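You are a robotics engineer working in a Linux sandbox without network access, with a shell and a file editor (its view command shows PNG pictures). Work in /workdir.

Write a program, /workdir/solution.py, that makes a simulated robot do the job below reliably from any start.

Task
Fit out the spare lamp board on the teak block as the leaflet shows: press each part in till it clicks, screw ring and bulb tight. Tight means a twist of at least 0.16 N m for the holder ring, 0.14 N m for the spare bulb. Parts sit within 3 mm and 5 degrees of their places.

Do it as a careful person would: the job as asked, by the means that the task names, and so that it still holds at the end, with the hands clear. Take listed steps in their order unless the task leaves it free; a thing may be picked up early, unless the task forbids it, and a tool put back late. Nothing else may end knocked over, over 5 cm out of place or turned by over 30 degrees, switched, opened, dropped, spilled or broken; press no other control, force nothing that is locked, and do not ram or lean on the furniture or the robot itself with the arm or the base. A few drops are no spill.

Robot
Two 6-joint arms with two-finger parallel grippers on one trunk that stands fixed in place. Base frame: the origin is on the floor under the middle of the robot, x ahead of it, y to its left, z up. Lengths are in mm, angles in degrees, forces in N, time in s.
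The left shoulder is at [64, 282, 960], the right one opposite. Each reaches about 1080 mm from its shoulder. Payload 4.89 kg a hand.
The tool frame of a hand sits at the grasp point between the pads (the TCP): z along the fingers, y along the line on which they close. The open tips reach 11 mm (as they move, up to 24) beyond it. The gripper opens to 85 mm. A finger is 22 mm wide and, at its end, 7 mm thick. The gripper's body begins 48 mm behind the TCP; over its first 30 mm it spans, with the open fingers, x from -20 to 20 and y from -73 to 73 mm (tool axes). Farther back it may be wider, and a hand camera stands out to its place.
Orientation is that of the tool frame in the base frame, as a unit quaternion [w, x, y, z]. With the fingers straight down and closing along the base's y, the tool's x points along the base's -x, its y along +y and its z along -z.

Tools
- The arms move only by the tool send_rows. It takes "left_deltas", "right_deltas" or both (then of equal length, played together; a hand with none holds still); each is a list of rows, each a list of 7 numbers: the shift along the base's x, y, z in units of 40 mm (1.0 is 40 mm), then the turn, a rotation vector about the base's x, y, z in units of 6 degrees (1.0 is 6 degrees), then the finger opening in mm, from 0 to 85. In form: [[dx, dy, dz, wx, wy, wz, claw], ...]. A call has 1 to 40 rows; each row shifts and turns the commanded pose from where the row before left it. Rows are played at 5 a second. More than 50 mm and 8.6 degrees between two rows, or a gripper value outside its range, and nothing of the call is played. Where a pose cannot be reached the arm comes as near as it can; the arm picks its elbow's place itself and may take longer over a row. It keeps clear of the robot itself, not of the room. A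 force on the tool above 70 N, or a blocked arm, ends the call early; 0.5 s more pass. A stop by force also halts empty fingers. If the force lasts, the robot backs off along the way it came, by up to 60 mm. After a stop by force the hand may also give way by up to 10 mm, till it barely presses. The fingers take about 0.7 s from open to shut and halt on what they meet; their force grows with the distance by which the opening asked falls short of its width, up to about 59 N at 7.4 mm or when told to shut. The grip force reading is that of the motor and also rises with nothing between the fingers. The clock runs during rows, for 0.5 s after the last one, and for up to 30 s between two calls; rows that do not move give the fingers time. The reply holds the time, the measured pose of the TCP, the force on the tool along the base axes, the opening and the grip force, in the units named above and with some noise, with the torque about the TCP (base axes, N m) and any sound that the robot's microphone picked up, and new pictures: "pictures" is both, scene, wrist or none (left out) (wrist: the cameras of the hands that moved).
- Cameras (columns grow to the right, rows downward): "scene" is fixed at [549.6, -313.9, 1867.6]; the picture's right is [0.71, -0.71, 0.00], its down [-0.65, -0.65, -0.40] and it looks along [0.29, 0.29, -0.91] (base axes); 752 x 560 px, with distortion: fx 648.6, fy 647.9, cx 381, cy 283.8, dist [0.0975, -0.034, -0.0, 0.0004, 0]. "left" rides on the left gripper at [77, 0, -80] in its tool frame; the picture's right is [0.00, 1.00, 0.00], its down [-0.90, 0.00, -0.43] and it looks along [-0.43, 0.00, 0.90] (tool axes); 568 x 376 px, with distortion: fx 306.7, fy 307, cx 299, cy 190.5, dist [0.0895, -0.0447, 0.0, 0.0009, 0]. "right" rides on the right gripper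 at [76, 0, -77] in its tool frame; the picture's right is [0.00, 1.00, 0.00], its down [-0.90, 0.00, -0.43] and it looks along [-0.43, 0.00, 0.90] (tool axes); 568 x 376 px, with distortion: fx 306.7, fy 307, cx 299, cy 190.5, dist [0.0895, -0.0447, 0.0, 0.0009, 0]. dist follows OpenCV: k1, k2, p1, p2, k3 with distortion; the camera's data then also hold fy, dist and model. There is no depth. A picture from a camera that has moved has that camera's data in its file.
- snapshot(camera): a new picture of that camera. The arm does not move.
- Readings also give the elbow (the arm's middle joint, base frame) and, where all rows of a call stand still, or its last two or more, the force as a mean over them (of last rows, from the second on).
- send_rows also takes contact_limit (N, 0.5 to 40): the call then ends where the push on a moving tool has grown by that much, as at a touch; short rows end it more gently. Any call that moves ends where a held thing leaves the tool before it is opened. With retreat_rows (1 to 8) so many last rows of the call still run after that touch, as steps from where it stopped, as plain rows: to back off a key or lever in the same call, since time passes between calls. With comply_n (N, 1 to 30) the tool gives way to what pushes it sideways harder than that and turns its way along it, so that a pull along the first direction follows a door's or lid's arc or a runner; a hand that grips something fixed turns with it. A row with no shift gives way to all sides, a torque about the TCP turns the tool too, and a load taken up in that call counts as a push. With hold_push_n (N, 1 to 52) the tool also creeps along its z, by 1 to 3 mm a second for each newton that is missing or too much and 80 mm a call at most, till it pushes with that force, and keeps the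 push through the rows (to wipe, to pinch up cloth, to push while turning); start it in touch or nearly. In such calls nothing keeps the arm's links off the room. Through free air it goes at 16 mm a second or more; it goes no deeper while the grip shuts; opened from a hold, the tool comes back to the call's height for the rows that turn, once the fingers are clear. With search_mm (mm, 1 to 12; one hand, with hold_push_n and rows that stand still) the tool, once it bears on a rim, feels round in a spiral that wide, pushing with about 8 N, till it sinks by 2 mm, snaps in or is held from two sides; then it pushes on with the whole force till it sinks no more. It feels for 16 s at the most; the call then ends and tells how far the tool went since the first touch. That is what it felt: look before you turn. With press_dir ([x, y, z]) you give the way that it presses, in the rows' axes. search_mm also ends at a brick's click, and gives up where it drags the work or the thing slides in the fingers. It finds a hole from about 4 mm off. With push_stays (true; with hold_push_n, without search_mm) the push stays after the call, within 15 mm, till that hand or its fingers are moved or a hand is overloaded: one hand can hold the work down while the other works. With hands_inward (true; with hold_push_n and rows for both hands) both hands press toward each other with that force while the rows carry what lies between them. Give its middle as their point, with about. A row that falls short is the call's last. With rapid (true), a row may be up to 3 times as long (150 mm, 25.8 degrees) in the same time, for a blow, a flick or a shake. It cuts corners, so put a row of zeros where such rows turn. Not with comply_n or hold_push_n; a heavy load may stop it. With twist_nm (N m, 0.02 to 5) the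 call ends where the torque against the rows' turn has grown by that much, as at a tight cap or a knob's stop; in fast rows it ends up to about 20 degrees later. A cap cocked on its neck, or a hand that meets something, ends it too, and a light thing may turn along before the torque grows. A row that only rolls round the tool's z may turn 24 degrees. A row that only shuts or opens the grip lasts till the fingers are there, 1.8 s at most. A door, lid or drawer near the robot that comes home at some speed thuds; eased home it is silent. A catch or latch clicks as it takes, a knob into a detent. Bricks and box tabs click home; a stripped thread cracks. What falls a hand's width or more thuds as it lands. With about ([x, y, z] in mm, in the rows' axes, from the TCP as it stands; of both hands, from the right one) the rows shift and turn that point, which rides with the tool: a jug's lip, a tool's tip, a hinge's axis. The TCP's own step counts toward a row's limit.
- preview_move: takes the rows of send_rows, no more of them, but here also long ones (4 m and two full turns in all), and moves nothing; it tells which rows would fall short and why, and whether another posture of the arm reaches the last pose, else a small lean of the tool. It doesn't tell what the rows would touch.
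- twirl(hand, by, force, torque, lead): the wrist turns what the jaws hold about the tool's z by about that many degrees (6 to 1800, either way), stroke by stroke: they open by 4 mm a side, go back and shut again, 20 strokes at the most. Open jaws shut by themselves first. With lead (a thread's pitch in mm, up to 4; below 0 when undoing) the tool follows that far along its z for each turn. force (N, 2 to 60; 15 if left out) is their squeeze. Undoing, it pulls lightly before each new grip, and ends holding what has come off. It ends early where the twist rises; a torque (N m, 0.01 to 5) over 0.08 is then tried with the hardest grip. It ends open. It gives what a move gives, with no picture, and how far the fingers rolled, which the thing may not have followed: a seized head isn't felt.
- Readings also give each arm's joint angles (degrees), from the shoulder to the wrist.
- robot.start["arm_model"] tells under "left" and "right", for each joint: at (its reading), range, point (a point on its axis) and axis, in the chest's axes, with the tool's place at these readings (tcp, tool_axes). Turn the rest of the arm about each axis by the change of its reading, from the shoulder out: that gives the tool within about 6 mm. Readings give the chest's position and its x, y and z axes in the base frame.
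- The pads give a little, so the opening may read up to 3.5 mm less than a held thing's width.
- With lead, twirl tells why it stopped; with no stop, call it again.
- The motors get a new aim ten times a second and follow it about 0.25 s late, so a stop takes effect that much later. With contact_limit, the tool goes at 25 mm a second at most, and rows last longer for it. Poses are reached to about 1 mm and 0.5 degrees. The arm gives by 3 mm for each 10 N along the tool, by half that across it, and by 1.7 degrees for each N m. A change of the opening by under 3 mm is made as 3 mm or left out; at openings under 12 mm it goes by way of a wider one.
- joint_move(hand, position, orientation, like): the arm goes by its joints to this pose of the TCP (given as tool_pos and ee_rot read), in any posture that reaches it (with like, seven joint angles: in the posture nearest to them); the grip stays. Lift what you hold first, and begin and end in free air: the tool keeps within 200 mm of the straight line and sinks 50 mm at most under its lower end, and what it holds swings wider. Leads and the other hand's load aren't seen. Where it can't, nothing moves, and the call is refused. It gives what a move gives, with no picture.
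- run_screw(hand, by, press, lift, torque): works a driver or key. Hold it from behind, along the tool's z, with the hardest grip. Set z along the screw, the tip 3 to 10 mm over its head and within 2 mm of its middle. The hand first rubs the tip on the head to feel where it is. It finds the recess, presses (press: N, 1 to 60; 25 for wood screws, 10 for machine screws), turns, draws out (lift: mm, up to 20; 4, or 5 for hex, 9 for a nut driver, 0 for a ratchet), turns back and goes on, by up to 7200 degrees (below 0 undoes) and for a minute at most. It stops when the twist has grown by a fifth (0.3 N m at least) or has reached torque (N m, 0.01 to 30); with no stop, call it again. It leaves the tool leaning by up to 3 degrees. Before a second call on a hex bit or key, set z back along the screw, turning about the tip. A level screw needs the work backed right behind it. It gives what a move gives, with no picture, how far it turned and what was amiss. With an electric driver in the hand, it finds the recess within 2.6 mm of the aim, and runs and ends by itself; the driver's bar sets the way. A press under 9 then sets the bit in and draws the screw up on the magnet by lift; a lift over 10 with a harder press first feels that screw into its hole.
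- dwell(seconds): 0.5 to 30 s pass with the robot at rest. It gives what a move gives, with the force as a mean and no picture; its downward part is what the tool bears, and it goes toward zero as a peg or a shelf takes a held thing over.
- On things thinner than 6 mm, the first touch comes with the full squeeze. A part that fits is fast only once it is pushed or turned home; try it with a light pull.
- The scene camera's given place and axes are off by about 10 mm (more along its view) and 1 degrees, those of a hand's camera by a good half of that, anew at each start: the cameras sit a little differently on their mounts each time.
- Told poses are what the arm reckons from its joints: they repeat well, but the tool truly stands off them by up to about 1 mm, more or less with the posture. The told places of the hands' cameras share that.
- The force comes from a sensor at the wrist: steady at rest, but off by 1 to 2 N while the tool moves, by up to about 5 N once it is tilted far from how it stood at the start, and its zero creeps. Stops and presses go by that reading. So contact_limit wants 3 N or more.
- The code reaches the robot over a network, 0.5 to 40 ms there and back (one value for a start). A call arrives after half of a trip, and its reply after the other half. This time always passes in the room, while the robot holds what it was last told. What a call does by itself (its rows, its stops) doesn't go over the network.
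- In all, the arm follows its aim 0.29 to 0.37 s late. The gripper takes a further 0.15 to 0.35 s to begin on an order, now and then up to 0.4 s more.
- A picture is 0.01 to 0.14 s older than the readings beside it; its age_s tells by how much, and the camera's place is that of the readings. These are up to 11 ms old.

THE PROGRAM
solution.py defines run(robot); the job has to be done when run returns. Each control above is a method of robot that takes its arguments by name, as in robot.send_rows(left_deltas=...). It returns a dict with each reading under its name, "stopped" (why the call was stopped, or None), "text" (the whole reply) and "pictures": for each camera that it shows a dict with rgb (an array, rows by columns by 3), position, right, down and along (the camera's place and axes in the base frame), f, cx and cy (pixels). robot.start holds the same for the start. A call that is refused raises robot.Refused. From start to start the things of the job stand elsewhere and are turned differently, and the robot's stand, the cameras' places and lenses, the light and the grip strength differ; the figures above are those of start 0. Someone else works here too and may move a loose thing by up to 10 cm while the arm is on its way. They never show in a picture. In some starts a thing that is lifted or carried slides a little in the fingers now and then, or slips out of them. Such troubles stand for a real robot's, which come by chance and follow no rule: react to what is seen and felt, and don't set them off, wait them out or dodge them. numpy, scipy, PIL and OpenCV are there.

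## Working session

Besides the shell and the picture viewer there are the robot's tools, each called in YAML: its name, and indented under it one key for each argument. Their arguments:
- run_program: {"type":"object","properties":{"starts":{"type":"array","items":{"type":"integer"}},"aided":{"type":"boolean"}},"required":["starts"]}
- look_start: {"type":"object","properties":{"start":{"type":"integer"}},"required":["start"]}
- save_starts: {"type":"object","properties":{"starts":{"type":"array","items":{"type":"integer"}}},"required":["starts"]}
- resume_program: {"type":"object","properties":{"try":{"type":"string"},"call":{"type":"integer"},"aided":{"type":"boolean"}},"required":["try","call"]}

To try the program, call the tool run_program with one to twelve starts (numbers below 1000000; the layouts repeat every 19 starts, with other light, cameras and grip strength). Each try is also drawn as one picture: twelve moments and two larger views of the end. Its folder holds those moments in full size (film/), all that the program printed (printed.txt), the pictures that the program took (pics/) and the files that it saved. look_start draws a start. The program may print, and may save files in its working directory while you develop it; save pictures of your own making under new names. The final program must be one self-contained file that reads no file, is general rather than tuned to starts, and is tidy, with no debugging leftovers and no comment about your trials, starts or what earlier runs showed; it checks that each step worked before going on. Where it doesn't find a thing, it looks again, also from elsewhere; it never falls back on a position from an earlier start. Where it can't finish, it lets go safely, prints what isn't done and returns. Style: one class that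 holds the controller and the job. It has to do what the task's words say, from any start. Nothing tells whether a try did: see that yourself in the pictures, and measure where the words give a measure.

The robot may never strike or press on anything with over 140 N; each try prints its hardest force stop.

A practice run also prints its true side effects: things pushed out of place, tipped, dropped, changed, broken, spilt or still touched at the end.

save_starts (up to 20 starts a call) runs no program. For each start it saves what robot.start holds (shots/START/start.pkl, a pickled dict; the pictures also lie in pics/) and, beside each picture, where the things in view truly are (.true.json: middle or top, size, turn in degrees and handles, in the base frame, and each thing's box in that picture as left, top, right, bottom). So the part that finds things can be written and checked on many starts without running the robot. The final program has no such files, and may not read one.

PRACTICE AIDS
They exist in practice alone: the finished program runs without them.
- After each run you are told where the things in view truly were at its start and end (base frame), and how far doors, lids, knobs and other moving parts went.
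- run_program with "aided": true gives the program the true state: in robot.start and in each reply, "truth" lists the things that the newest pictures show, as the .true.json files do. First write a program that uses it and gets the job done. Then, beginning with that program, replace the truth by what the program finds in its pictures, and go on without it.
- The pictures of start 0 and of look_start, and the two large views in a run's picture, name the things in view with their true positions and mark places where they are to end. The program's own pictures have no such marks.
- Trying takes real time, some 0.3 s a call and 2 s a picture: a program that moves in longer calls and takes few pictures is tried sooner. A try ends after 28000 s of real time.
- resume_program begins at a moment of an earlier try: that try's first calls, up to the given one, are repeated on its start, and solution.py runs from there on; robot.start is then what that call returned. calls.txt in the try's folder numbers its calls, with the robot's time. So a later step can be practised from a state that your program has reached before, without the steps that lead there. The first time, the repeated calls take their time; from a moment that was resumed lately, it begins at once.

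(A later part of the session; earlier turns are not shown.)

```bash
cd /workdir && cat src/a_geom.py src/c_shapes.py src/d_parts.py src/e_fit.py
```

```text
"""Fits out the lamp board: presses eleven parts home and screws on ring and bulb.

Lengths are in mm, angles in degrees, poses are 4 x 4 matrices in the base frame.
"""
from functools import lru_cache
from itertools import combinations, product
from types import SimpleNamespace as Record

import cv2
import numpy as np
from scipy import ndimage
from scipy.optimize import least_squares
from scipy.spatial.transform import Rotation

X, Y, Z = np.eye(3)
DOWN = np.diag([-1.0, 1, -1])
HANDS = ("left", "right")
SIDE = {"left": 1, "right": -1}


# ---------------------------------------------------------------- geometry

def norm(v):
    return np.sqrt(np.einsum("...i,...i->...", v, v))


def unit(v):
    v = np.asarray(v, float)
    return v / np.maximum(norm(v), 1e-9)[..., None]


def dot(a, b):
    return np.einsum("...i,...i->...", a, b)


def wrap(angle):
    return (angle + 180) % 360 - 180


def turn(vector):
    """Rotation matrices of rotation vectors in degrees."""
    return Rotation.from_rotvec(np.array(vector, float), degrees=True).as_matrix()


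def turn_vector(rotation):
    return Rotation.from_matrix(rotation).as_rotvec(degrees=True)


def angle_between(a, b):
    return np.degrees(np.arccos(np.clip(dot(unit(a), unit(b)), -1, 1)))


def swing(a, b):
    """The rotation vector of the shortest turn from direction a to direction b."""
    axis = np.cross(a, b)
    if norm(axis) < 1e-9:
        axis = np.cross(a, X if abs(a[0]) < 0.9 else Y)
    return unit(axis) * angle_between(a, b)


def pose(position=(0, 0, 0), rotation=np.eye(3)):
    position = np.asarray(position, float)
    out = np.zeros(np.broadcast_shapes(position.shape[:-1], rotation.shape[:-2]) + (4, 4))
    out[..., :3, :3], out[..., :3, 3], out[..., 3, 3] = rotation, position, 1
    return out


def inverse(frame):
    back = np.swapaxes(frame[..., :3, :3], -1, -2)
    return pose(-(back @ frame[..., :3, 3:])[..., 0], back)


def carry(frame, points):
    """Points given in a frame (or in each of many frames), in its parent's axes."""
    points = np.asarray(points)
    if points.ndim == 1:
        return frame[..., :3, :3] @ points + frame[..., :3, 3]
    return points @ np.swapaxes(frame[..., :3, :3], -1, -2) + frame[..., None, :3, 3]


def shifted(frame, offset):
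    return pose(frame[..., :3, 3] + offset, frame[..., :3, :3])


def small_move(six):
    return pose(six[:3], turn(six[3:]))


def circle(count):
    angles = np.arange(count) * 2 * np.pi / count
    return np.stack([np.cos(angles), np.sin(angles), 0 * angles], -1)


def sphere(count):
    """Evenly spread directions."""
    height = 1 - (2 * np.arange(count) + 1) / count
    angles = np.arange(count) * np.pi * (3 - 5 ** 0.5)
    radius = np.sqrt(1 - height ** 2)
    return np.stack([radius * np.cos(angles), radius * np.sin(angles), height], -1)


def lattice(*axes):
    return np.stack(np.meshgrid(*axes, indexing="ij"), -1).astype(float)


# ---------------------------------------------------------------- shapes

PAINTS = ("white", "cream", "grey", "dark", "red", "blue", "brown", "teak", "pine", "brass", "any")
SPACING = 2.0


def spread(start, end, spacing=SPACING):
    count = max(1, int(norm(np.subtract(end, start)) / spacing + 0.43))
    return start + np.subtract(end, start) * ((np.arange(count) + 0.5) / count)[:, None]


def table_of(*columns):
    """Rows made of columns, each given once or for every row."""
    columns = [np.atleast_2d(np.asarray(column, float)) for column in columns]
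    count = max(len(column) for column in columns)
    return np.hstack([np.broadcast_to(column, (count, column.shape[1])) for column in columns])


def box(paint, width, length, bottom, top, bevel=0.0, at=(0, 0), slope=0):
    """A box with rounded edges.

    A solid has a signed distance, edge rows (point, tangent, the two faces' normals, radius,
    how well the edge shows from the front, paint) and skin rows (point, normal, paint).
    """
    frame = pose((*at, (bottom + top) / 2), turn(slope * X))
    back, axes = inverse(frame), frame[:3, :3].T
    core = np.array([width, length, top - bottom]) / 2 - bevel
    edges, skin = [], []
    for i, j, k in ((0, 1, 2), (1, 2, 0), (2, 0, 1)):
        along = axes[i] * core[i]
        for a, b in product((1, -1), repeat=2):
            middle = frame[:3, 3] + a * axes[j] * core[j] + b * axes[k] * core[k]
            edges.append(table_of(spread(middle - along, middle + along), axes[i], a * axes[j], b * axes[k],
                                  bevel, 0.5 / (1 + bevel ** 2), PAINTS.index(paint)))
        first, second = (spread(-axes[n] * core[n], axes[n] * core[n], 3) for n in (j, k))
        face = frame[:3, 3] + (first[:, None] + second).reshape(-1, 3)
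        for a in (1, -1):
            skin.append(table_of(face + a * axes[i] * (core[i] + bevel), a * axes[i], PAINTS.index(paint)))

    def distance(points):
        beyond = np.abs(carry(back, points)) - core
        deepest = np.maximum(np.maximum(beyond[..., 0], beyond[..., 1]), beyond[..., 2])
        return norm(np.maximum(beyond, 0)) + np.minimum(deepest, 0) - bevel
    return Record(distance=distance, edges=np.vstack(edges), skin=np.vstack(skin))


def lathe(paint, profile, at=(0, 0)):
    """A solid turned from a convex profile of (radius, height) corners, outward first."""
    profile, origin = np.array(profile, float), np.array([*at, 0.0])
    ahead = np.roll(profile, -1, 0)
    normals = unit((ahead - profile)[:, ::-1] * [1, -1])
    count = int(np.clip(2 * np.pi * profile[:, 0].max() / SPACING, 10, 64))
    out = circle(count)
    half_step = turn(180 / count * Z)
    edges, skin = [], []

    def swept(flat, spokes=out):
        return flat[0] * spokes + flat[1] * Z
    for corner, end, normal, before in zip(profile, ahead, normals, np.roll(normals, 1, 0)):
        if corner[0] > 0:
            edges.append(table_of(origin + swept(corner), np.cross(Z, out), swept(normal), swept(before),
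                                  0, 0.5 * (normal @ before < 0.5), PAINTS.index(paint)))
        if normal[0] > 0.01:
            edges += [table_of(origin + swept(point), swept(unit(end - corner)), swept(normal, out @ half_step),
                               swept(normal, out @ half_step.T), 0, 0, PAINTS.index(paint))
                      for point in spread(corner, end)]
        if max(corner[0], end[0]) > 0:
            for point in spread(corner, end, 3):
                spokes = circle(int(2 * point[0]) + 1)
                skin.append(table_of(origin + swept(point, spokes), swept(normal, spokes), PAINTS.index(paint)))
    faces = [(normal, normal @ corner) for normal, corner, end in zip(normals, profile, ahead)
             if max(corner[0], end[0]) > 0]

    def distance(points):
        radius = np.hypot(points[..., 0] - at[0], points[..., 1] - at[1])
        return np.max([normal[0] * radius + normal[1] * points[..., 2] - level for normal, level in faces], 0)
    return Record(distance=distance, edges=np.vstack(edges), skin=np.vstack(skin))


def rod(paint, radius, bottom, top, bevel=0.0, bore=0.0, at=(0, 0)):
    """A cylinder or a tube."""
    arc = np.radians([0, 30, 60, 90] if bevel else [0])
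    lower = [(radius - bevel + bevel * np.sin(a), bottom + bevel - bevel * np.cos(a)) for a in arc]
    upper = [(r, top + bottom - z) for r, z in lower[::-1]]
    return lathe(paint, [(bore, bottom), *lower, *upper, (bore, top)], at)


def arch(radius, bottom, top):
    """The profile of a dome."""
    arc = np.radians(np.arange(0, 90, 12))
    return [*zip(radius * np.cos(arc), bottom + (top - bottom) * np.sin(arc)), (0, top)]


def mark(paint, height, at, *size):
    """A round (radius) or oblong (width, length) patch or opening on a face that looks up."""
    middle = np.array([*at, height], float)
    if len(size) == 1:
        out = circle(max(6, int(np.pi * size[0])))
        rims = [(middle + size[0] * out, np.cross(Z, out))]
    else:
        corners = middle + np.array([[1, 1, 0], [-1, 1, 0], [-1, -1, 0], [1, -1, 0]]) * [*size, 0] / 2
        rims = [(spread(a, b), unit(b - a)) for a, b in zip(corners, np.roll(corners, -1, 0))]

    def covers(points, margin):
        offset = np.abs(points - middle)
        inside = norm(offset) < size[0] + margin if len(size) == 1 else \
            (offset[:, :2] < np.divide(size, 2) + margin).all(1)
        return inside & (offset[:, 2] < 0.1)
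    return Record(covers=covers, paint=PAINTS.index(paint), edges=np.vstack(
        [table_of(points, tangent, Z, Z, 0, 1, PAINTS.index(paint)) for points, tangent in rims]))


def distance_to(shape, points):
    """Signed distance of points, given in a shape's own axes, from its surface."""
    points = points + shape.middle
    return np.min([solid.distance(points) for solid in shape.solids], 0)


def make_shape(folds, solids, marks=()):
    """A thing made of solids, alike after 1/folds of a turn (0: round); its axes sit at half its height."""
    skin = np.vstack([solid.skin for solid in solids])
    middle = Z * skin[:, 2].max() / 2
    edges = np.vstack([piece.edges for piece in (*solids, *marks)])
    for patch in marks:
        skin[patch.covers(skin[:, :3], 1), 6] = PAINTS.index("any")
        skin[patch.covers(skin[:, :3], -1), 6] = patch.paint
    edges[:, :3] -= middle
    skin[:, :3] -= middle
    shape = Record(folds=folds, solids=solids, middle=middle, edges=edges, height=2 * middle[2])
    shape.skin = skin[distance_to(shape, skin[:, :3] + 0.3 * skin[:, 3:6]) > 0]
    shape.points = np.vstack([shape.skin[:, :3], edges[edges[:, 13] > 0, :3]])
    shape.hull = shape.points[np.unique((shape.points @ sphere(300).T).argmax(0))]
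    shape.radius = norm(shape.hull).max()
    return shape


def hidden(shape, points, eye):
    """Which points a shape hides from an eye, all in the shape's own axes."""
    ways = unit(eye - points)
    nearest = -dot(points, ways)
    chord = np.sqrt(np.maximum(shape.radius ** 2 - dot(points, points) + nearest ** 2, 0))
    near, far = np.maximum(nearest - chord, 0.7), np.minimum(nearest + chord, norm(eye - points))
    out = np.zeros(len(points), bool)
    check = np.flatnonzero(far > near)
    if len(check):
        steps = near[check, None] + (far - near)[check, None] * np.linspace(0, 1, 18) ** 1.6
        out[check] = distance_to(shape, points[check, None] + ways[check, None] * steps[..., None]).min(1) < -0.15
    return out


def outline(shape, eye):
    """The edge points that show from an eye, with their outward normals across the line of sight."""
    edges = shape.edges
    sight = unit(eye - edges[:, :3])
    one, other = dot(edges[:, 6:9], sight), dot(edges[:, 9:12], sight)
    border = one * other < 0
    shown = border | ((np.minimum(one, other) > 0.12) & (edges[:, 13] > 0))
    edges, sight, border = edges[shown], sight[shown], border[shown]
    across = np.cross(edges[:, 3:6], sight)
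    between = unit(edges[:, 6:9] + edges[:, 9:12])
    normals = unit(across) * np.where(border & (dot(across, between) < 0), -1, 1)[:, None]
    bulge = np.where(border[:, None], normals, between)
    points = edges[:, :3] + edges[:, 12:13] * bulge
    weights = norm(across) * np.where(border, 1, edges[:, 13])
    keep = (norm(across) > 0.25) & ~hidden(shape, points, eye)
    return Record(points=points[keep], normals=normals[keep], weights=weights[keep])


def facing_skin(shape, eye, count):
    """About so many skin rows that show from an eye, spread evenly over the picture."""
    skin = shape.skin
    facing = dot(skin[:, 3:6], unit(eye - skin[:, :3]))
    skin = skin[evenly(np.where(facing > 0.15, facing, 0) * (skin[:, 6] != PAINTS.index("any")), count)]
    return skin[~hidden(shape, skin[:, :3], eye)]


def evenly(weights, count):
    """Indices of so many rows, each taken about in step with its weight."""
    total = np.cumsum(weights)
    return np.searchsorted(total, (np.arange(count) + 0.5) / count * total[-1])


# ---------------------------------------------------------------- the things of the job

BLOCK = make_shape(
    1, [box("teak", 256, 150, 0, BLOCK_HEIGHT, 0.3)],
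    [mark("any", BLOCK_HEIGHT, *opening) for opening in (
        ((-103, -39), 19.2, 37.2), ((-63, -39), 19.2, 37.2), ((-23, -39), 19.2, 37.2), ((27, -39), 33.2, 37.2),
        ((90, -39), 43.2, 43.2), ((-103, 38), 7.55), ((-50, 38), 23.2, 45.2), ((35, 38), 15.55))]
    + [mark("white", BLOCK_HEIGHT, (98, 46), 44.4, 26.4)])
SWITCH_BODY = [box("dark", 18, 36, 0, 16, 1), box("white", 24, 50, 16, 27, 2)]
ROCKERLESS = make_shape(2, SWITCH_BODY)
ROCKER = box("white", 14.3, 27.4, 25.6, 30.6, 0.7, slope=6.8)
SHAPES = {
    "block": BLOCK,
    "switch board": make_shape(
        1, [box("pine", 280, 180, 0, BOARD_THICKNESS), rod("pine", 11, 8, 15, bore=8, at=(95, 45))]
        + [box("pine", 4, 44, 8, 20, at=(x, 45)) for x in (14.5, 25.5)]),
    "lamp board": make_shape(
        1, [box("pine", 200, 220, 0, BOARD_THICKNESS), rod("pine", 19, 8, 26, bore=14.5, at=(50, 70))]
        + [box("pine", 36, 4, 8, 26, at=(46, y)) for y in (-68.5, -81.5)]),
    "switch": make_shape(1, [*SWITCH_BODY, ROCKER]),
    "socket": make_shape(2, [box("dark", 42, 42, 0, 16, 1), box("white", 48, 56, 16, 34, 0.3)],
                         [mark("any", 34, (x, 0), 2.7) for x in (-9.5, 9.5)]),
    "regulator": make_shape(2, [box("dark", 32, 36, 0, 16, 1), box("grey", 38, 50, 16, 27.7, 2.2), rod("any", 3, 27.7, 37)],
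                            [mark("white", 27.7, spot[:2], 1) for spot in 16 * circle(8)]),
    "holder": make_shape(0, [rod("dark", 13.8, 0, 11), rod("cream", 28, 11, 20, 2), rod("cream", 18, 20, 44, bore=13.9)],
                         [mark("any", 20, (0, 0), 13.9)]),
    "fuse base": make_shape(2, [box("dark", 22, 44, 0, 16, 1), box("cream", 28, 58, 16, 31, 0.3)],
                            [mark("any", 31, (0, y), 3.4, 9.6) for y in (-14, 14)]),
    "lens": make_shape(0, [rod("dark", 6.9, 0, 14), rod("dark", 10.9, 14, 22.7), lathe("red", [(0, 22.7), *arch(9.1, 22.7, 32)])]),
    "carrier": make_shape(2, [box("cream", 22, 52, 10, 29, 3)] + [box("brass", 1.6, 8, 0, 10, at=(0, y)) for y in (-14, 14)],
                          [mark("blue", 29, (0, 0), 14, 24)]),
    "cap": make_shape(0, [rod("dark", 12.3, 0, 18, 1.2)], [mark("any", 18, (0, 0), 8.1)]),
    "ring": make_shape(0, [rod("brown", 23.1, 0, 18, bore=18.4)]),
    "adaptor": make_shape(2, [box("blue", 38, 28, 15.2, 45, 1.3)] + [
        lathe("brass", [(0, 0), (1, 0.2), (1.9, 1.6), (1.9, 15.2), (0, 15.2)], at=(x, 0)) for x in (-9.5, 9.5)],
        [mark("any", 45, (x, 0), 2.7) for x in (-9.5, 9.5)]),
    "bulb": make_shape(0, [
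        lathe("any", [(0, 0), (6.5, 0), (13.1, 6.5), (13.1, 23.5), (0, 23.5)]),
        lathe("white", [(0, 23.5), (12.9, 23.5), (24.5, 55), (26.9, 63), *arch(27.2, 72.5, 100)])]),
}


# ---------------------------------------------------------------- fitting shapes to pictures

UNHELD = np.zeros((6, 6))


def contrast(view):
    """Colour gradients of a view (rows, columns, 2 x 3), relative to the local brightness."""
    if not hasattr(view, "slopes"):
        image = cv2.GaussianBlur(view.rgb.astype(np.float32), (0, 0), 0.7)
        level = cv2.GaussianBlur(image.mean(-1), (0, 0), 3)[..., None] + 40
        view.slopes = [cv2.Sobel(image, cv2.CV_32F, *order) / (8 * level) for order in ((1, 0), (0, 1))]
    return view.slopes


def in_sight(points, view, screens):
    """Which points lie in a view and are hidden neither by the fingers nor by other things."""
    if not len(points):
        return np.zeros(0, bool)
    pixels = pixels_of(view, points)
    between = np.abs(carry(inverse(view.tool), points)[:, 1]) < view.gap / 2 + 1.5
    framed = ((pixels > 3) & (pixels < np.subtract(view.free.shape[::-1], 4))).all(1)
    keep = (sample(view.free, pixels, cv2.INTER_NEAREST) > 0) | (between & framed)
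    for other, where in screens:
        back = inverse(where)
        keep[keep] = ~hidden(other, carry(back, points[keep]), carry(back, view.pose[:3, 3]))
    return keep


def sighted(shape, place, view, screens):
    """The part of a shape's outline that a view shows."""
    line = outline(shape, carry(inverse(place), view.pose[:3, 3]))
    keep = in_sight(carry(place, line.points), view, screens)
    return Record(points=line.points[keep], normals=line.normals[keep], weights=line.weights[keep])


def sighted_with(shape, riders, place, view, screens):
    """The outline of a shape and of the things that ride on it, in the shape's axes."""
    members = [(shape, np.eye(4)), *riders]
    placed = [(member, place @ offset) for member, offset in members]
    rows = []
    for index, (_, offset) in enumerate(members):
        line = sighted(*placed[index], view, [*screens, *placed[:index], *placed[index + 1:]])
        rows.append(np.c_[carry(offset, line.points), line.normals @ offset[:3, :3].T, line.weights])
    rows = np.vstack(rows)
    return Record(points=rows[:, :3], normals=rows[:, 3:6], weights=rows[:, 6])


def edge_search(view, place, line, reach):
    """Looks across each outline point for the picture's edge.

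    Returns the edges' offsets in mm along the normals, and their strengths from 0 to 1.
    """
    seen = inverse(view.pose) @ place
    pixels = project(view, carry(seen, line.points))
    across = project(view, carry(seen, line.points + line.normals)) - pixels
    scale, across = norm(across), unit(across)
    offsets = np.arange(-np.ceil(2.2 * reach) - 1, np.ceil(2.2 * reach) + 1.1, 1 if reach > 1.5 else 0.5)
    spots = pixels[:, None] + offsets[:, None] * across[:, None]
    slope_x, slope_y = (sample(slope, spots, cv2.INTER_CUBIC if reach <= 1.5 else cv2.INTER_LINEAR)
                        for slope in contrast(view))
    cos, sin = across[:, :1, None], across[:, 1:, None]
    steep, aslant = norm(slope_x * cos + slope_y * sin), norm(slope_y * cos - slope_x * sin)
    left, here, right = steep[:, :-2], steep[:, 1:-1], steep[:, 2:]
    strength = np.maximum(here - 1.5 * aslant[:, 1:-1] - 0.008, 0) / (here + 0.05) * (here > left) * (here >= right)
    fine = (right - left) / np.maximum(2 * (2 * here - left - right), 1e-9)
    found = offsets[1:-1] + np.clip(fine, -1, 1) * (offsets[1] - offsets[0])
    merit = strength * np.exp(-0.5 * (found / reach) ** 2)
    rows, best = np.arange(len(pixels)), merit.argmax(1)
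    return found[rows, best] / scale, merit[rows, best], scale


def refine(shape, place, views, reaches, screens=(), hold=UNHELD, riders=()):
    """Moves a shape till its outline lies on the pictures' edges.

    hold is the weight of the given place, for shifts (mm) and turns (radians) in the base axes.
    Returns the place and the share of the outline that was found, weighted by strength.
    """
    start, found = place, 0.0
    for step, reach in enumerate(reaches):
        if step % 3 == 0:
            lines = [(view, sighted_with(shape, riders, place, view, screens)) for view in views]
            lines = [(view, line) for view, line in lines if len(line.points) > 8]
        if not lines:
            break
        rows = []
        for view, line in lines:
            offsets, merit, scale = edge_search(view, place, line, reach)
            arms, normals = line.points @ place[:3, :3].T, line.normals @ place[:3, :3].T
            rows.append(np.c_[normals, np.cross(arms, normals), offsets, merit, scale, line.weights])
        rows = np.vstack(rows)
        slopes, (offsets, merit, scale, weights) = rows[:, :6], rows[:, 6:].T
        found = merit @ weights / weights.sum()
        gone = np.r_[place[:3, 3] - start[:3, 3], np.radians(turn_vector(place[:3, :3] @ start[:3, :3].T))]
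        damping = np.diag([1, 1, 1, *[shape.radius ** 2 / 2] * 3]) * 0.0005 * (weights @ scale ** 2)
        move = np.zeros(6)
        for _ in range(3):
            trust = weights * merit * scale ** 2 / (1 + ((offsets - slopes @ move) * scale / (0.6 * reach)) ** 2)
            move = np.linalg.solve(slopes.T @ (slopes * trust[:, None]) + damping * min(reach, 2) ** 2 / 8 + hold,
                                   slopes.T @ (trust * offsets) - hold @ gone)
        if shape.folds == 0:
            move[3:] -= place[:3, 2] * (place[:3, 2] @ move[3:])
        place = pose(place[:3, 3] + move[:3], turn(np.degrees(move[3:])) @ place[:3, :3])
    return place, found
```

```bash
cd /workdir && cat src/i_arm.py src/j_plan.py src/k_seats.py
```

```text
# ---------------------------------------------------------------- the arms and the room they have

SHOULDERS = {hand: np.array([60, 420 * SIDE[hand], 960]) for hand in HANDS}
ARM_OFFSET, HAND_LENGTH, WRIST_LINK, LONGEST_STRETCH = 134, 242, 100, 813
GROUND = make_area(ROOM.low, ROOM.points[-1, -1] + ROOM.cell, ROOM.cell / 2)
RINGS = np.float32([0, 2, 4, 6, 10, 16, 26])


def posture(hand, position, pointing):
    """How an arm stands with its TCP at a position and its fingers pointing one way."""
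    wrist = position - HAND_LENGTH * pointing - SHOULDERS[hand]
    heading = np.arctan2(wrist[..., 1], wrist[..., 0]) \
        + SIDE[hand] * np.arcsin(ARM_OFFSET / np.maximum(norm(wrist[..., :2]), ARM_OFFSET))
    out = np.stack([np.cos(heading), np.sin(heading), 0 * heading], -1)
    across = np.cross(Z, out)
    link = unit(np.cross(pointing, across))
    joint = wrist - WRIST_LINK * link
    housings = np.stack([wrist, joint, joint + SIDE[hand] * ARM_OFFSET * across], -2) + SHOULDERS[hand]
    return Record(out=out, link=link, stretch=np.hypot(dot(joint, out), joint[..., 2]), housings=housings)


def roll_of(hand, tools):
    """The angle of the wrist's last joint."""
    link = posture(hand, tools[..., :3, 3], tools[..., :3, 2]).link
    return np.degrees(np.arctan2(dot(link, tools[..., :3, 1]), -dot(link, tools[..., :3, 0])))


def tool_at(hand, position, pointing, roll):
    """The tool's pose at a roll of the wrist, leaned outward where the arm is too short for it."""
    for _ in range(4):
        arm = posture(hand, position, pointing)
        lean = np.clip(arm.stretch - LONGEST_STRETCH, 0, 40) / 200
        pointing = unit(pointing + arm.out * lean[..., None])
    link = posture(hand, position, pointing).link
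    roll = np.radians(roll)[..., None]
    side = np.sin(roll) * link - np.cos(roll) * np.cross(pointing, link)
    return pose(position, np.stack([np.cross(side, pointing), side, pointing], -1))


def moved(hand, tool, offset):
    """A tool's pose shifted, and kept within reach."""
    goal = shifted(tool, offset)
    return tool_at(hand, goal[:3, 3], goal[:3, 2], roll_of(hand, goal))


@lru_cache
def hand_points(narrow, wide):
    """Points on a hand that moves between two openings, with the least and the ample clearance of each."""
    def crate(*spans):
        return lattice(*[np.linspace(*span) for span in spans]).reshape(-1, 3)
    fingers, tip, inner = [], tip_reach(wide), wide / 2
    for gap in (narrow, wide):
        fingers.append(crate((-11, 11, 5), (gap / 2 + 1, gap / 2 + 7.5, 2), (tip_reach(gap), 0, 1)))
    fingers += [crate((-11, 11, 2), (narrow / 2 + 2, inner + 7.5, 2), (tip - 8, 0, 1)),
                crate((-11, 11, 3), (inner + 15, 0, 1), (tip - 27, tip - 16, 2)),
                crate((-11, 11, 3), (inner + 18, 0, 1), (tip - 30, tip - 20, 2)),
                crate((-11, 11, 2), (inner, 0, 1), (tip - 27, tip - 16, 2))]
    links = [crate((-19.5, 19.5, 3), (inner, inner + 28, 2), (tip - 52, tip - 38, 2)),
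             crate((-19.5, 19.5, 3), (63 + max(wide - 65, 0) / 2, 0, 1), (-80, tip - 62, 2))]
    fingers, links = (np.vstack([*side, np.vstack(side) * [1, -1, 1]]) for side in (fingers, links))
    body = np.vstack([links, crate((-20, 20, 3), (-12, 12, 2), (-48, 0, 1)),
                      crate((70, 102, 3), (-18, 18, 3), (-110, -70, 2)), crate((102, 0, 1), (-18, 18, 3), (-90, 0, 1)),
                      crate((-58, 0, 1), (-16, 16, 3), (-120, -80, 2)),
                      *[42 * circle(10) - back * Z for back in (82, 130, 185)]])
    return np.vstack([table_of(fingers, 2, 6), table_of(body, 6, 16)]).astype(np.float32)


HOUSING = 50 * np.vstack([-Z, unit(circle(5) - Z), circle(6)])


def make_ground(room, things):
    """The top of everything over each cell of the table, and the highest top within each ring round it."""
    tops = cv2.resize(room, GROUND.size[::-1], interpolation=cv2.INTER_NEAREST)
    for thing in things:
        stamp(tops, GROUND, *thing)
    layers = [cv2.morphologyEx(tops, cv2.MORPH_CLOSE, np.ones((3, 3), np.uint8))]
    for step in np.diff(RINGS):
        layers.append(cv2.dilate(layers[-1], disc(step / GROUND.cell + 0.3)))
    return np.dstack(layers)


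def tops_under(ground, points):
    cells = np.rint((points[..., :2] - GROUND.low.astype(np.float32)) / GROUND.cell).astype(np.int32)
    index = np.ravel_multi_index((cells[..., 0], cells[..., 1]), GROUND.size, mode="clip")
    return ground.reshape(-1, len(RINGS)).take(index, 0)


def clearance(ground, points):
    """About how far points are from everything, up to the widest ring."""
    tops = tops_under(ground, points)
    clear = np.minimum(points[..., 2] - tops[..., 0], RINGS[-1])
    for ring, inner in enumerate(RINGS[:-1], 1):
        clear = np.minimum(clear, np.maximum(points[..., 2] - tops[..., ring], inner + 1))
    return clear


def crowding(value, ample, least):
    """A cost that grows from 0 at an ample value to 1 at the least that will do, and is endless beyond."""
    share = np.maximum((ample - value) / (ample - least), 0)
    return np.where(share > 1, np.inf, share ** 2)


def pose_costs(tools, points, ground, rise):
    """For each hand, how awkward or tight tool poses are; the arm has to reach a rise over them, too."""
    costs = np.zeros((len(HANDS), len(tools)))
    for cost, hand in zip(costs, HANDS):
        arm = posture(hand, tools[:, :3, 3], tools[:, :3, 2])
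        stretch = np.maximum(arm.stretch, posture(hand, tools[:, :3, 3] + rise * Z, tools[:, :3, 2]).stretch)
        cost += crowding(stretch, LONGEST_STRETCH - 35, LONGEST_STRETCH) + crowding(stretch, 350, 250)
        cost += crowding(np.abs(roll_of(hand, tools)), 100, 167) / 2
        usable = np.isfinite(cost)
        housings = arm.housings[usable, :, None] + HOUSING
        cost[usable] += crowding(clearance(ground, housings).min((1, 2)), 26, 10)
    usable = np.isfinite(costs).any(0)
    clear = clearance(ground, carry(tools[usable].astype(np.float32), points[:, :3]))
    costs[:, usable] += 2 * crowding(clear, points[:, 4], points[:, 3]).max(1)
    return costs


def route(hand, start, end, ground, points, headroom):
    """Tool poses from one pose to another, raised so that the given points of the tool pass over everything."""
    ends = np.array([start, end])
    rolls = roll_of(hand, ends)
    count = max(norm(end[:3, 3] - start[:3, 3]) / 20, (np.ptp(rolls) + angle_between(*ends[:, :3, 2])) / 8)
    share = np.linspace(0, 1, int(count) + 2)
    position, pointing, roll = (first + np.multiply.outer(share, last - first)
                                for first, last in (ends[:, :3, 3], ends[:, :3, 2], rolls))
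    lift = np.zeros(len(share))
    for _ in range(3):
        tools = tool_at(hand, position + np.outer(lift, Z), unit(pointing), roll)
        housings = posture(hand, tools[:, :3, 3], tools[:, :3, 2]).housings[:, :, None] + HOUSING
        swept = np.hstack([carry(tools, points), housings.reshape(len(tools), -1, 3)])
        need = lift + (tops_under(ground, swept)[..., -2] + headroom - swept[..., 2]).max(1)
        slope = 15 * np.maximum(np.abs(np.subtract.outer(share, share)) * (len(share) - 1) - 1, 0)
        lift = np.clip((need - slope).max(1), lift, 220)
    return [*tool_at(hand, position + np.outer(lift, Z), unit(pointing), roll), end]


def looking_at(target, distance, heading, pitch):
    """The tool's pose whose camera looks at a target, so many degrees off straight down."""
    rotation = turn(heading * Z) @ turn((25.5 - pitch) * Y) @ DOWN
    return pose(target - rotation @ carry(CAMERA, distance * Z), rotation)


def viewpoints(target, ground, radius):
    """Poses from which the cameras may look at a thing of some size, and their costs for each hand."""
    choices = np.array(list(product((150, 195, 250), range(0, 360, 30), (45, 30, 15))))
    tools = np.array([looking_at(target, distance + radius, *angles) for distance, *angles in choices])
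    eyes = (tools @ CAMERA)[:, :3, 3]
    sight = target + (eyes - target)[:, None] * np.linspace(0.1, 0.9, 25)[:, None]
    screened = (clearance(ground, sight) < 0).any(1)
    points = hand_points(85, 85) + np.float32([0, 0, 0, 10, 10])
    return tools, pose_costs(tools, points, ground, 0) + 4 * screened + choices @ [1 / 60, 0, -1 / 30]


# ---------------------------------------------------------------- holding the parts

FACES = {  # the boxes by whose faces a part can be held: closing axes, width, length, bottom, top, cost
    "switch": (((X, Y), 24, 50, 17, 26, 0), ((Z,), 14, 20, 0, 31, 3)),
    "socket": (((X, Y), 48, 56, 16, 34, 0), ((Z,), 42, 42, 0, 34, 1)),
    "regulator": (((X, Y), 38, 50, 17, 27, 0), ((Z,), 6, 6, 0, 37, 3)),
    "holder": (((Y,), 2, 36, 21, 44, 0), ((Y,), 2, 56, 13, 19, 1.5), ((Z,), 26, 26, 0, 44, 1)),
    "fuse base": (((X, Y), 28, 58, 16, 31, 0), ((Z,), 22, 44, 0, 31, 1)),
    "lens": (((Y,), 2, 21.8, 14, 22.7, 0), ((Z,), 6, 6, 0, 32, 3)),
    "carrier": (((X, Y), 22, 52, 12, 27, 0),),
    "cap": (((Y,), 2, 24.6, 1, 17, 0), ((Z,), 16, 16, 0, 18, 1)),
    "ring": (((Y,), 2, 46.2, 0, 18, 0),),
    "adaptor": (((X, Y), 38, 28, 16, 44, 0), ((Z,), 22, 4, 0, 45, 2)),
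    "bulb": (((Y,), 4, 54.4, 66, 76, 0),)}
RESTS = {  # which way of a part may point up when it is set down between two holds, and the cost
    "switch": ((Z, 0), ((1, 0, 0.1), 0), ((-1, 0, 0.1), 0)),
    "socket": ((Z, 0), (X, 1)), "regulator": ((Z, 0), ((1, 0, 0.1), 1)),
    "holder": ((Z, 0), ((1, 0, -0.3), 3)), "fuse base": ((Z, 0), (X, 0)),
    "lens": ((Z, 0.5), (X, 3)), "carrier": ((X, 0), (-Z, 0)), "cap": ((Z, 0), (X, 3)), "ring": ((Z, 0),),
    "adaptor": ((Y, 0), (X, 0.5)), "bulb": (((1, 0, 0.23), 2),)}
PRESSES = {  # how the fingertips press a part: closing axis (None: any), opening, height, cost
    "switch": ((Y, 32, 27, 0), (None, 0, 31, 2)), "socket": ((None, 16, 34, 0),),
    "regulator": ((None, 14, 27.7, 0),), "holder": ((None, 25, 44, 0),), "fuse base": ((None, 0, 31, 0),),
    "lens": ((None, 0, 32, 0),), "carrier": ((None, 0, 29, 0),), "cap": ((None, 0, 18, 0),),
    "adaptor": ((None, 0, 45, 0),)}
TWISTS = {"ring": (46.2, (7,)), "bulb": (54.4, (60, 52))}  # the width, and heights at which the fingertips may end
STEEPEST, HOP, BATCH = 64, 3.0, 1000


def make_holds(rows):
    """Ways to set the hand to a part: the tool's pose in the part's axes, the opening and the cost of each."""
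    poses, widths, costs = map(np.array, zip(*rows))
    return Record(poses=poses, widths=widths, costs=costs)


def tool_on(tip, axis, pointing, gap):
    """The tool's pose from the middle between its fingertips."""
    return pose(tip - tip_reach(gap) * pointing, np.array([np.cross(axis, pointing), axis, pointing]).T)


def face_holds(shape, axis, size, middle, cost):
    """The holds on two faces of a box whose pads cover enough of them and touch nothing else of the part."""
    width, spans = size @ axis, size * (1 - axis)
    face = lattice(*[np.linspace(-span, span, 9 if span else 1) / 2 for span in spans]).reshape(-1, 3)
    hand, rows = hand_points(width + 2, width + 2), []
    for angle in range(0, 360, 10):
        pointing = turn(angle * axis) @ (X if axis[2] else Z)
        across = np.cross(axis, pointing)
        shifts = np.array(list(product((-7, -3.5, 0, 2.5, 5, 8, 11), (-5, 0, 5))))
        tips = shifts @ [pointing, across]
        inside = np.minimum((tips[:, None] - face) @ pointing, 11 - np.abs((tips[:, None] - face) @ across))
        covers = np.clip(inside / 3.5, 0, 1).mean(1)
        covers /= min(covers.max(), 220 / spans[spans > 0].prod())
        for (cover, tip), way in product(zip(covers, tips), (axis, -axis)):
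            tool = tool_on(middle + tip, way, pointing, width)
            if cover > 0.3 and (distance_to(shape, carry(tool, hand[:, :3])) > hand[:, 3] - 2).all():
                rows.append((tool, width, cost + 6 * max(1 - cover, 0) ** 2 + abs(tip @ across) / 40
                             + max(4 - tip @ pointing, 0) / 12))
    return rows


@lru_cache
def grips(kind):
    shape = SHAPES[kind]
    return make_holds([row for axes, width, length, bottom, top, cost in FACES[kind] for axis in axes
                       for row in face_holds(shape, axis, np.array([width, length, top - bottom]),
                                             (bottom + top) / 2 * Z - shape.middle, cost)])


@lru_cache
def presses(kind):
    """The holds that set the lowest edge of the fingertips on the middle of a part's top."""
    rows = []
    for along, gap, height, cost in PRESSES[kind]:
        for axis, angle in product(circle(12) if along is None else (along, -along), range(-40, 41, 10)):
            pointing = turn(angle * axis) @ -Z
            across = np.cross(axis, pointing)
            tip = height * Z - SHAPES[kind].middle + 11 * np.sign(round(across[2], 3)) * across
            rows.append((tool_on(tip, axis, pointing, gap), gap, cost + abs(angle) / 20))
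    return make_holds(rows)


@lru_cache
def twists(kind):
    """The holds from straight above, or all but, in which a part is screwed down."""
    width, heights = TWISTS[kind]
    return make_holds([(tool_on(height * Z - SHAPES[kind].middle, axis, turn(lean * axis) @ -Z, width), width,
                        abs(lean) + (heights[0] - height) / 10)
                       for height, axis, lean in product(heights, circle(12), (0, 1.5, -1.5, 3, -3))])


def alike(kind, place):
    """A part's place turned in all the ways that leave it as it is; for a round one, the first has its y level."""
    folds = SHAPES[kind].folds
    start = 0 if folds else np.degrees(np.arctan2(place[2, 1], place[2, 0]))
    return place @ pose(rotation=turn(np.outer(start + np.arange(0, 360, 360 / (folds or 24)), Z)))


def hold_costs(holds, places, ground, play, fine=False, rise=20):
    """The cost of each hold for each hand at each of a part's places, with the fingers opened by a play.

    Fine work wants the camera to look down on the part.
    """
    costs = np.full((len(HANDS), len(places), len(holds.costs)), np.inf, np.float32)
    steepness = angle_between(places[:, None, 2, :3], -holds.poses[:, :3, 2])
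    for width in np.unique(holds.widths):
        pairs = np.argwhere((steepness < STEEPEST) & (holds.widths == width))
        for first in range(0, len(pairs), BATCH):
            place, hold = pairs[first:first + BATCH].T
            tools = places[place] @ holds.poses[hold]
            costs[:, place, hold] = pose_costs(tools, hand_points(width, min(width + play, 85)), ground, rise) \
                + holds.costs[hold] + (steepness[place, hold] / 55) ** 2 + (tools[:, 2, 1] * 3) ** 2 \
                + fine * (np.minimum(tools[:, 2, 0], 0) * 3) ** 2
    return costs


def free_spots(kind, ground, supports):
    """Spots with room to set a part down; supports are masks of level tops with their heights."""
    found = []
    for mask, height in supports:
        room = cv2.distanceTransform((mask & (ground[..., 0] < height + 1)).astype(np.uint8), cv2.DIST_L2, 5)
        room = room[::5, ::5] * GROUND.cell
        points = GROUND.points[::5, ::5] + height * Z
        ample = room > SHAPES[kind].radius * 0.8 + 6
        worth = np.minimum(room, 60) - np.maximum(points[..., 0] - 720, 0) / 8 - np.abs(points[..., 1]) / 40
        found += zip(worth[ample], points[ample])
    spots = []
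    for _, point in sorted(found, key=lambda spot: -spot[0]):
        if len(spots) < 9 and all(norm(point - spot) > 85 for spot in spots):
            spots.append(point)
    return spots


def resting_places(kind, spots):
    """The stops at which a part may be set down: each has equal places, their costs and the fingers' play."""
    shape, stops = SHAPES[kind], []
    for (up, cost), spot in product(RESTS[kind], spots):
        up = unit(up)
        for heading in range(0, 30 if shape.folds == 0 and up[2] > 0.99 else 360, 30):
            place = pose(spot - (shape.hull @ up).min() * Z, turn(heading * Z) @ turn(swing(up, Z)))
            places = alike(kind, place)
            places = places[np.abs(places[:, 2, 1]) < 0.1] if shape.folds == 0 else places
            stops.append(Record(places=places, costs=np.full(len(places), HOP + cost), final=False))
    return stops


def stop_costs(holds, stop, ground):
    """The cost of each hold for each hand at each place of a stop, with all that follows from there."""
    return hold_costs(holds, stop.places, ground, 8 if stop.final else 12, stop.final) + stop.costs[:, None]


def chain(kind, goal, stops, ground):
    """The cost of bringing a part to its goal from each hold in each hand, by way of up to two stops.

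    The stops' costs grow by what is left to do from them.
    """
    holds = grips(kind)
    left = stop_costs(holds, goal, ground).min(1)
    if stops:
        there = np.array([hold_costs(holds, stop.places, ground, 12).min(1) for stop in stops])
        tolls = np.array([stop.costs[0] for stop in stops])
        for _ in range(2):
            onward = tolls + (there + left).min((1, 2))
            left = np.minimum(left, (there + onward[:, None, None]).min(0))
        for stop, cost in zip(stops, onward):
            stop.costs[:] = cost
    return left


# ---------------------------------------------------------------- the job

def make_seat(kind, x, y, bottom, rim, host=None, slack=1.0, pitch=0.0):
    """A part's place on the block; heights count from the block's top.

    rim is where its foot first meets its host, and slack how high it rests before it is fastened.
    """
    place = pose(np.array([x, y, BLOCK_HEIGHT / 2 + bottom]) + SHAPES[kind].middle)
    return Record(kind=kind, place=place, depth=rim - bottom, host=host, slack=slack, pitch=pitch)


SEATS = (
    make_seat("switch", -103, -39, -16, 0), make_seat("switch", -63, -39, -16, 0), make_seat("switch", -23, -39, -16, 0),
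    make_seat("socket", 90, -39, -16, 0), make_seat("regulator", 27, -39, -16, 0),
    make_seat("holder", 35, 38, -12, 0), make_seat("fuse base", -50, 38, -16, 0), make_seat("lens", -103, 38, -14, 0),
    make_seat("carrier", -50, 38, 5, 15, "fuse base"), make_seat("cap", 27, -39, 11.7, 21, "regulator", 1.5),
    make_seat("ring", 35, 38, 8, 32, "holder", slack=6, pitch=2),
    make_seat("adaptor", 90, -39, 2.8, 18, "socket"),
    make_seat("bulb", 35, 38, 12, 32, "holder", slack=11, pitch=3.6))


BULB_IN_CUP = (49, 70, 47)
PUSHES = (16, 25, 34, 43, 52)
TIGHT, SCREW_PUSH, THREAD = 0.26, 12, 1080


def entry_stop(seat, place):
    """The stop at which a part is let go in its seat: as deep as the fingers have room."""
    rises = np.arange(seat.slack, seat.depth - 5.4, 1.5)
    places = np.vstack([shifted(alike(seat.kind, place), rise * Z) for rise in rises])
    costs = 1.5 * ((rises - seat.slack) / (seat.depth - seat.slack - 3)) ** 2
    return Record(places=places, costs=np.repeat(costs, len(places) // len(rises)), final=True)
```

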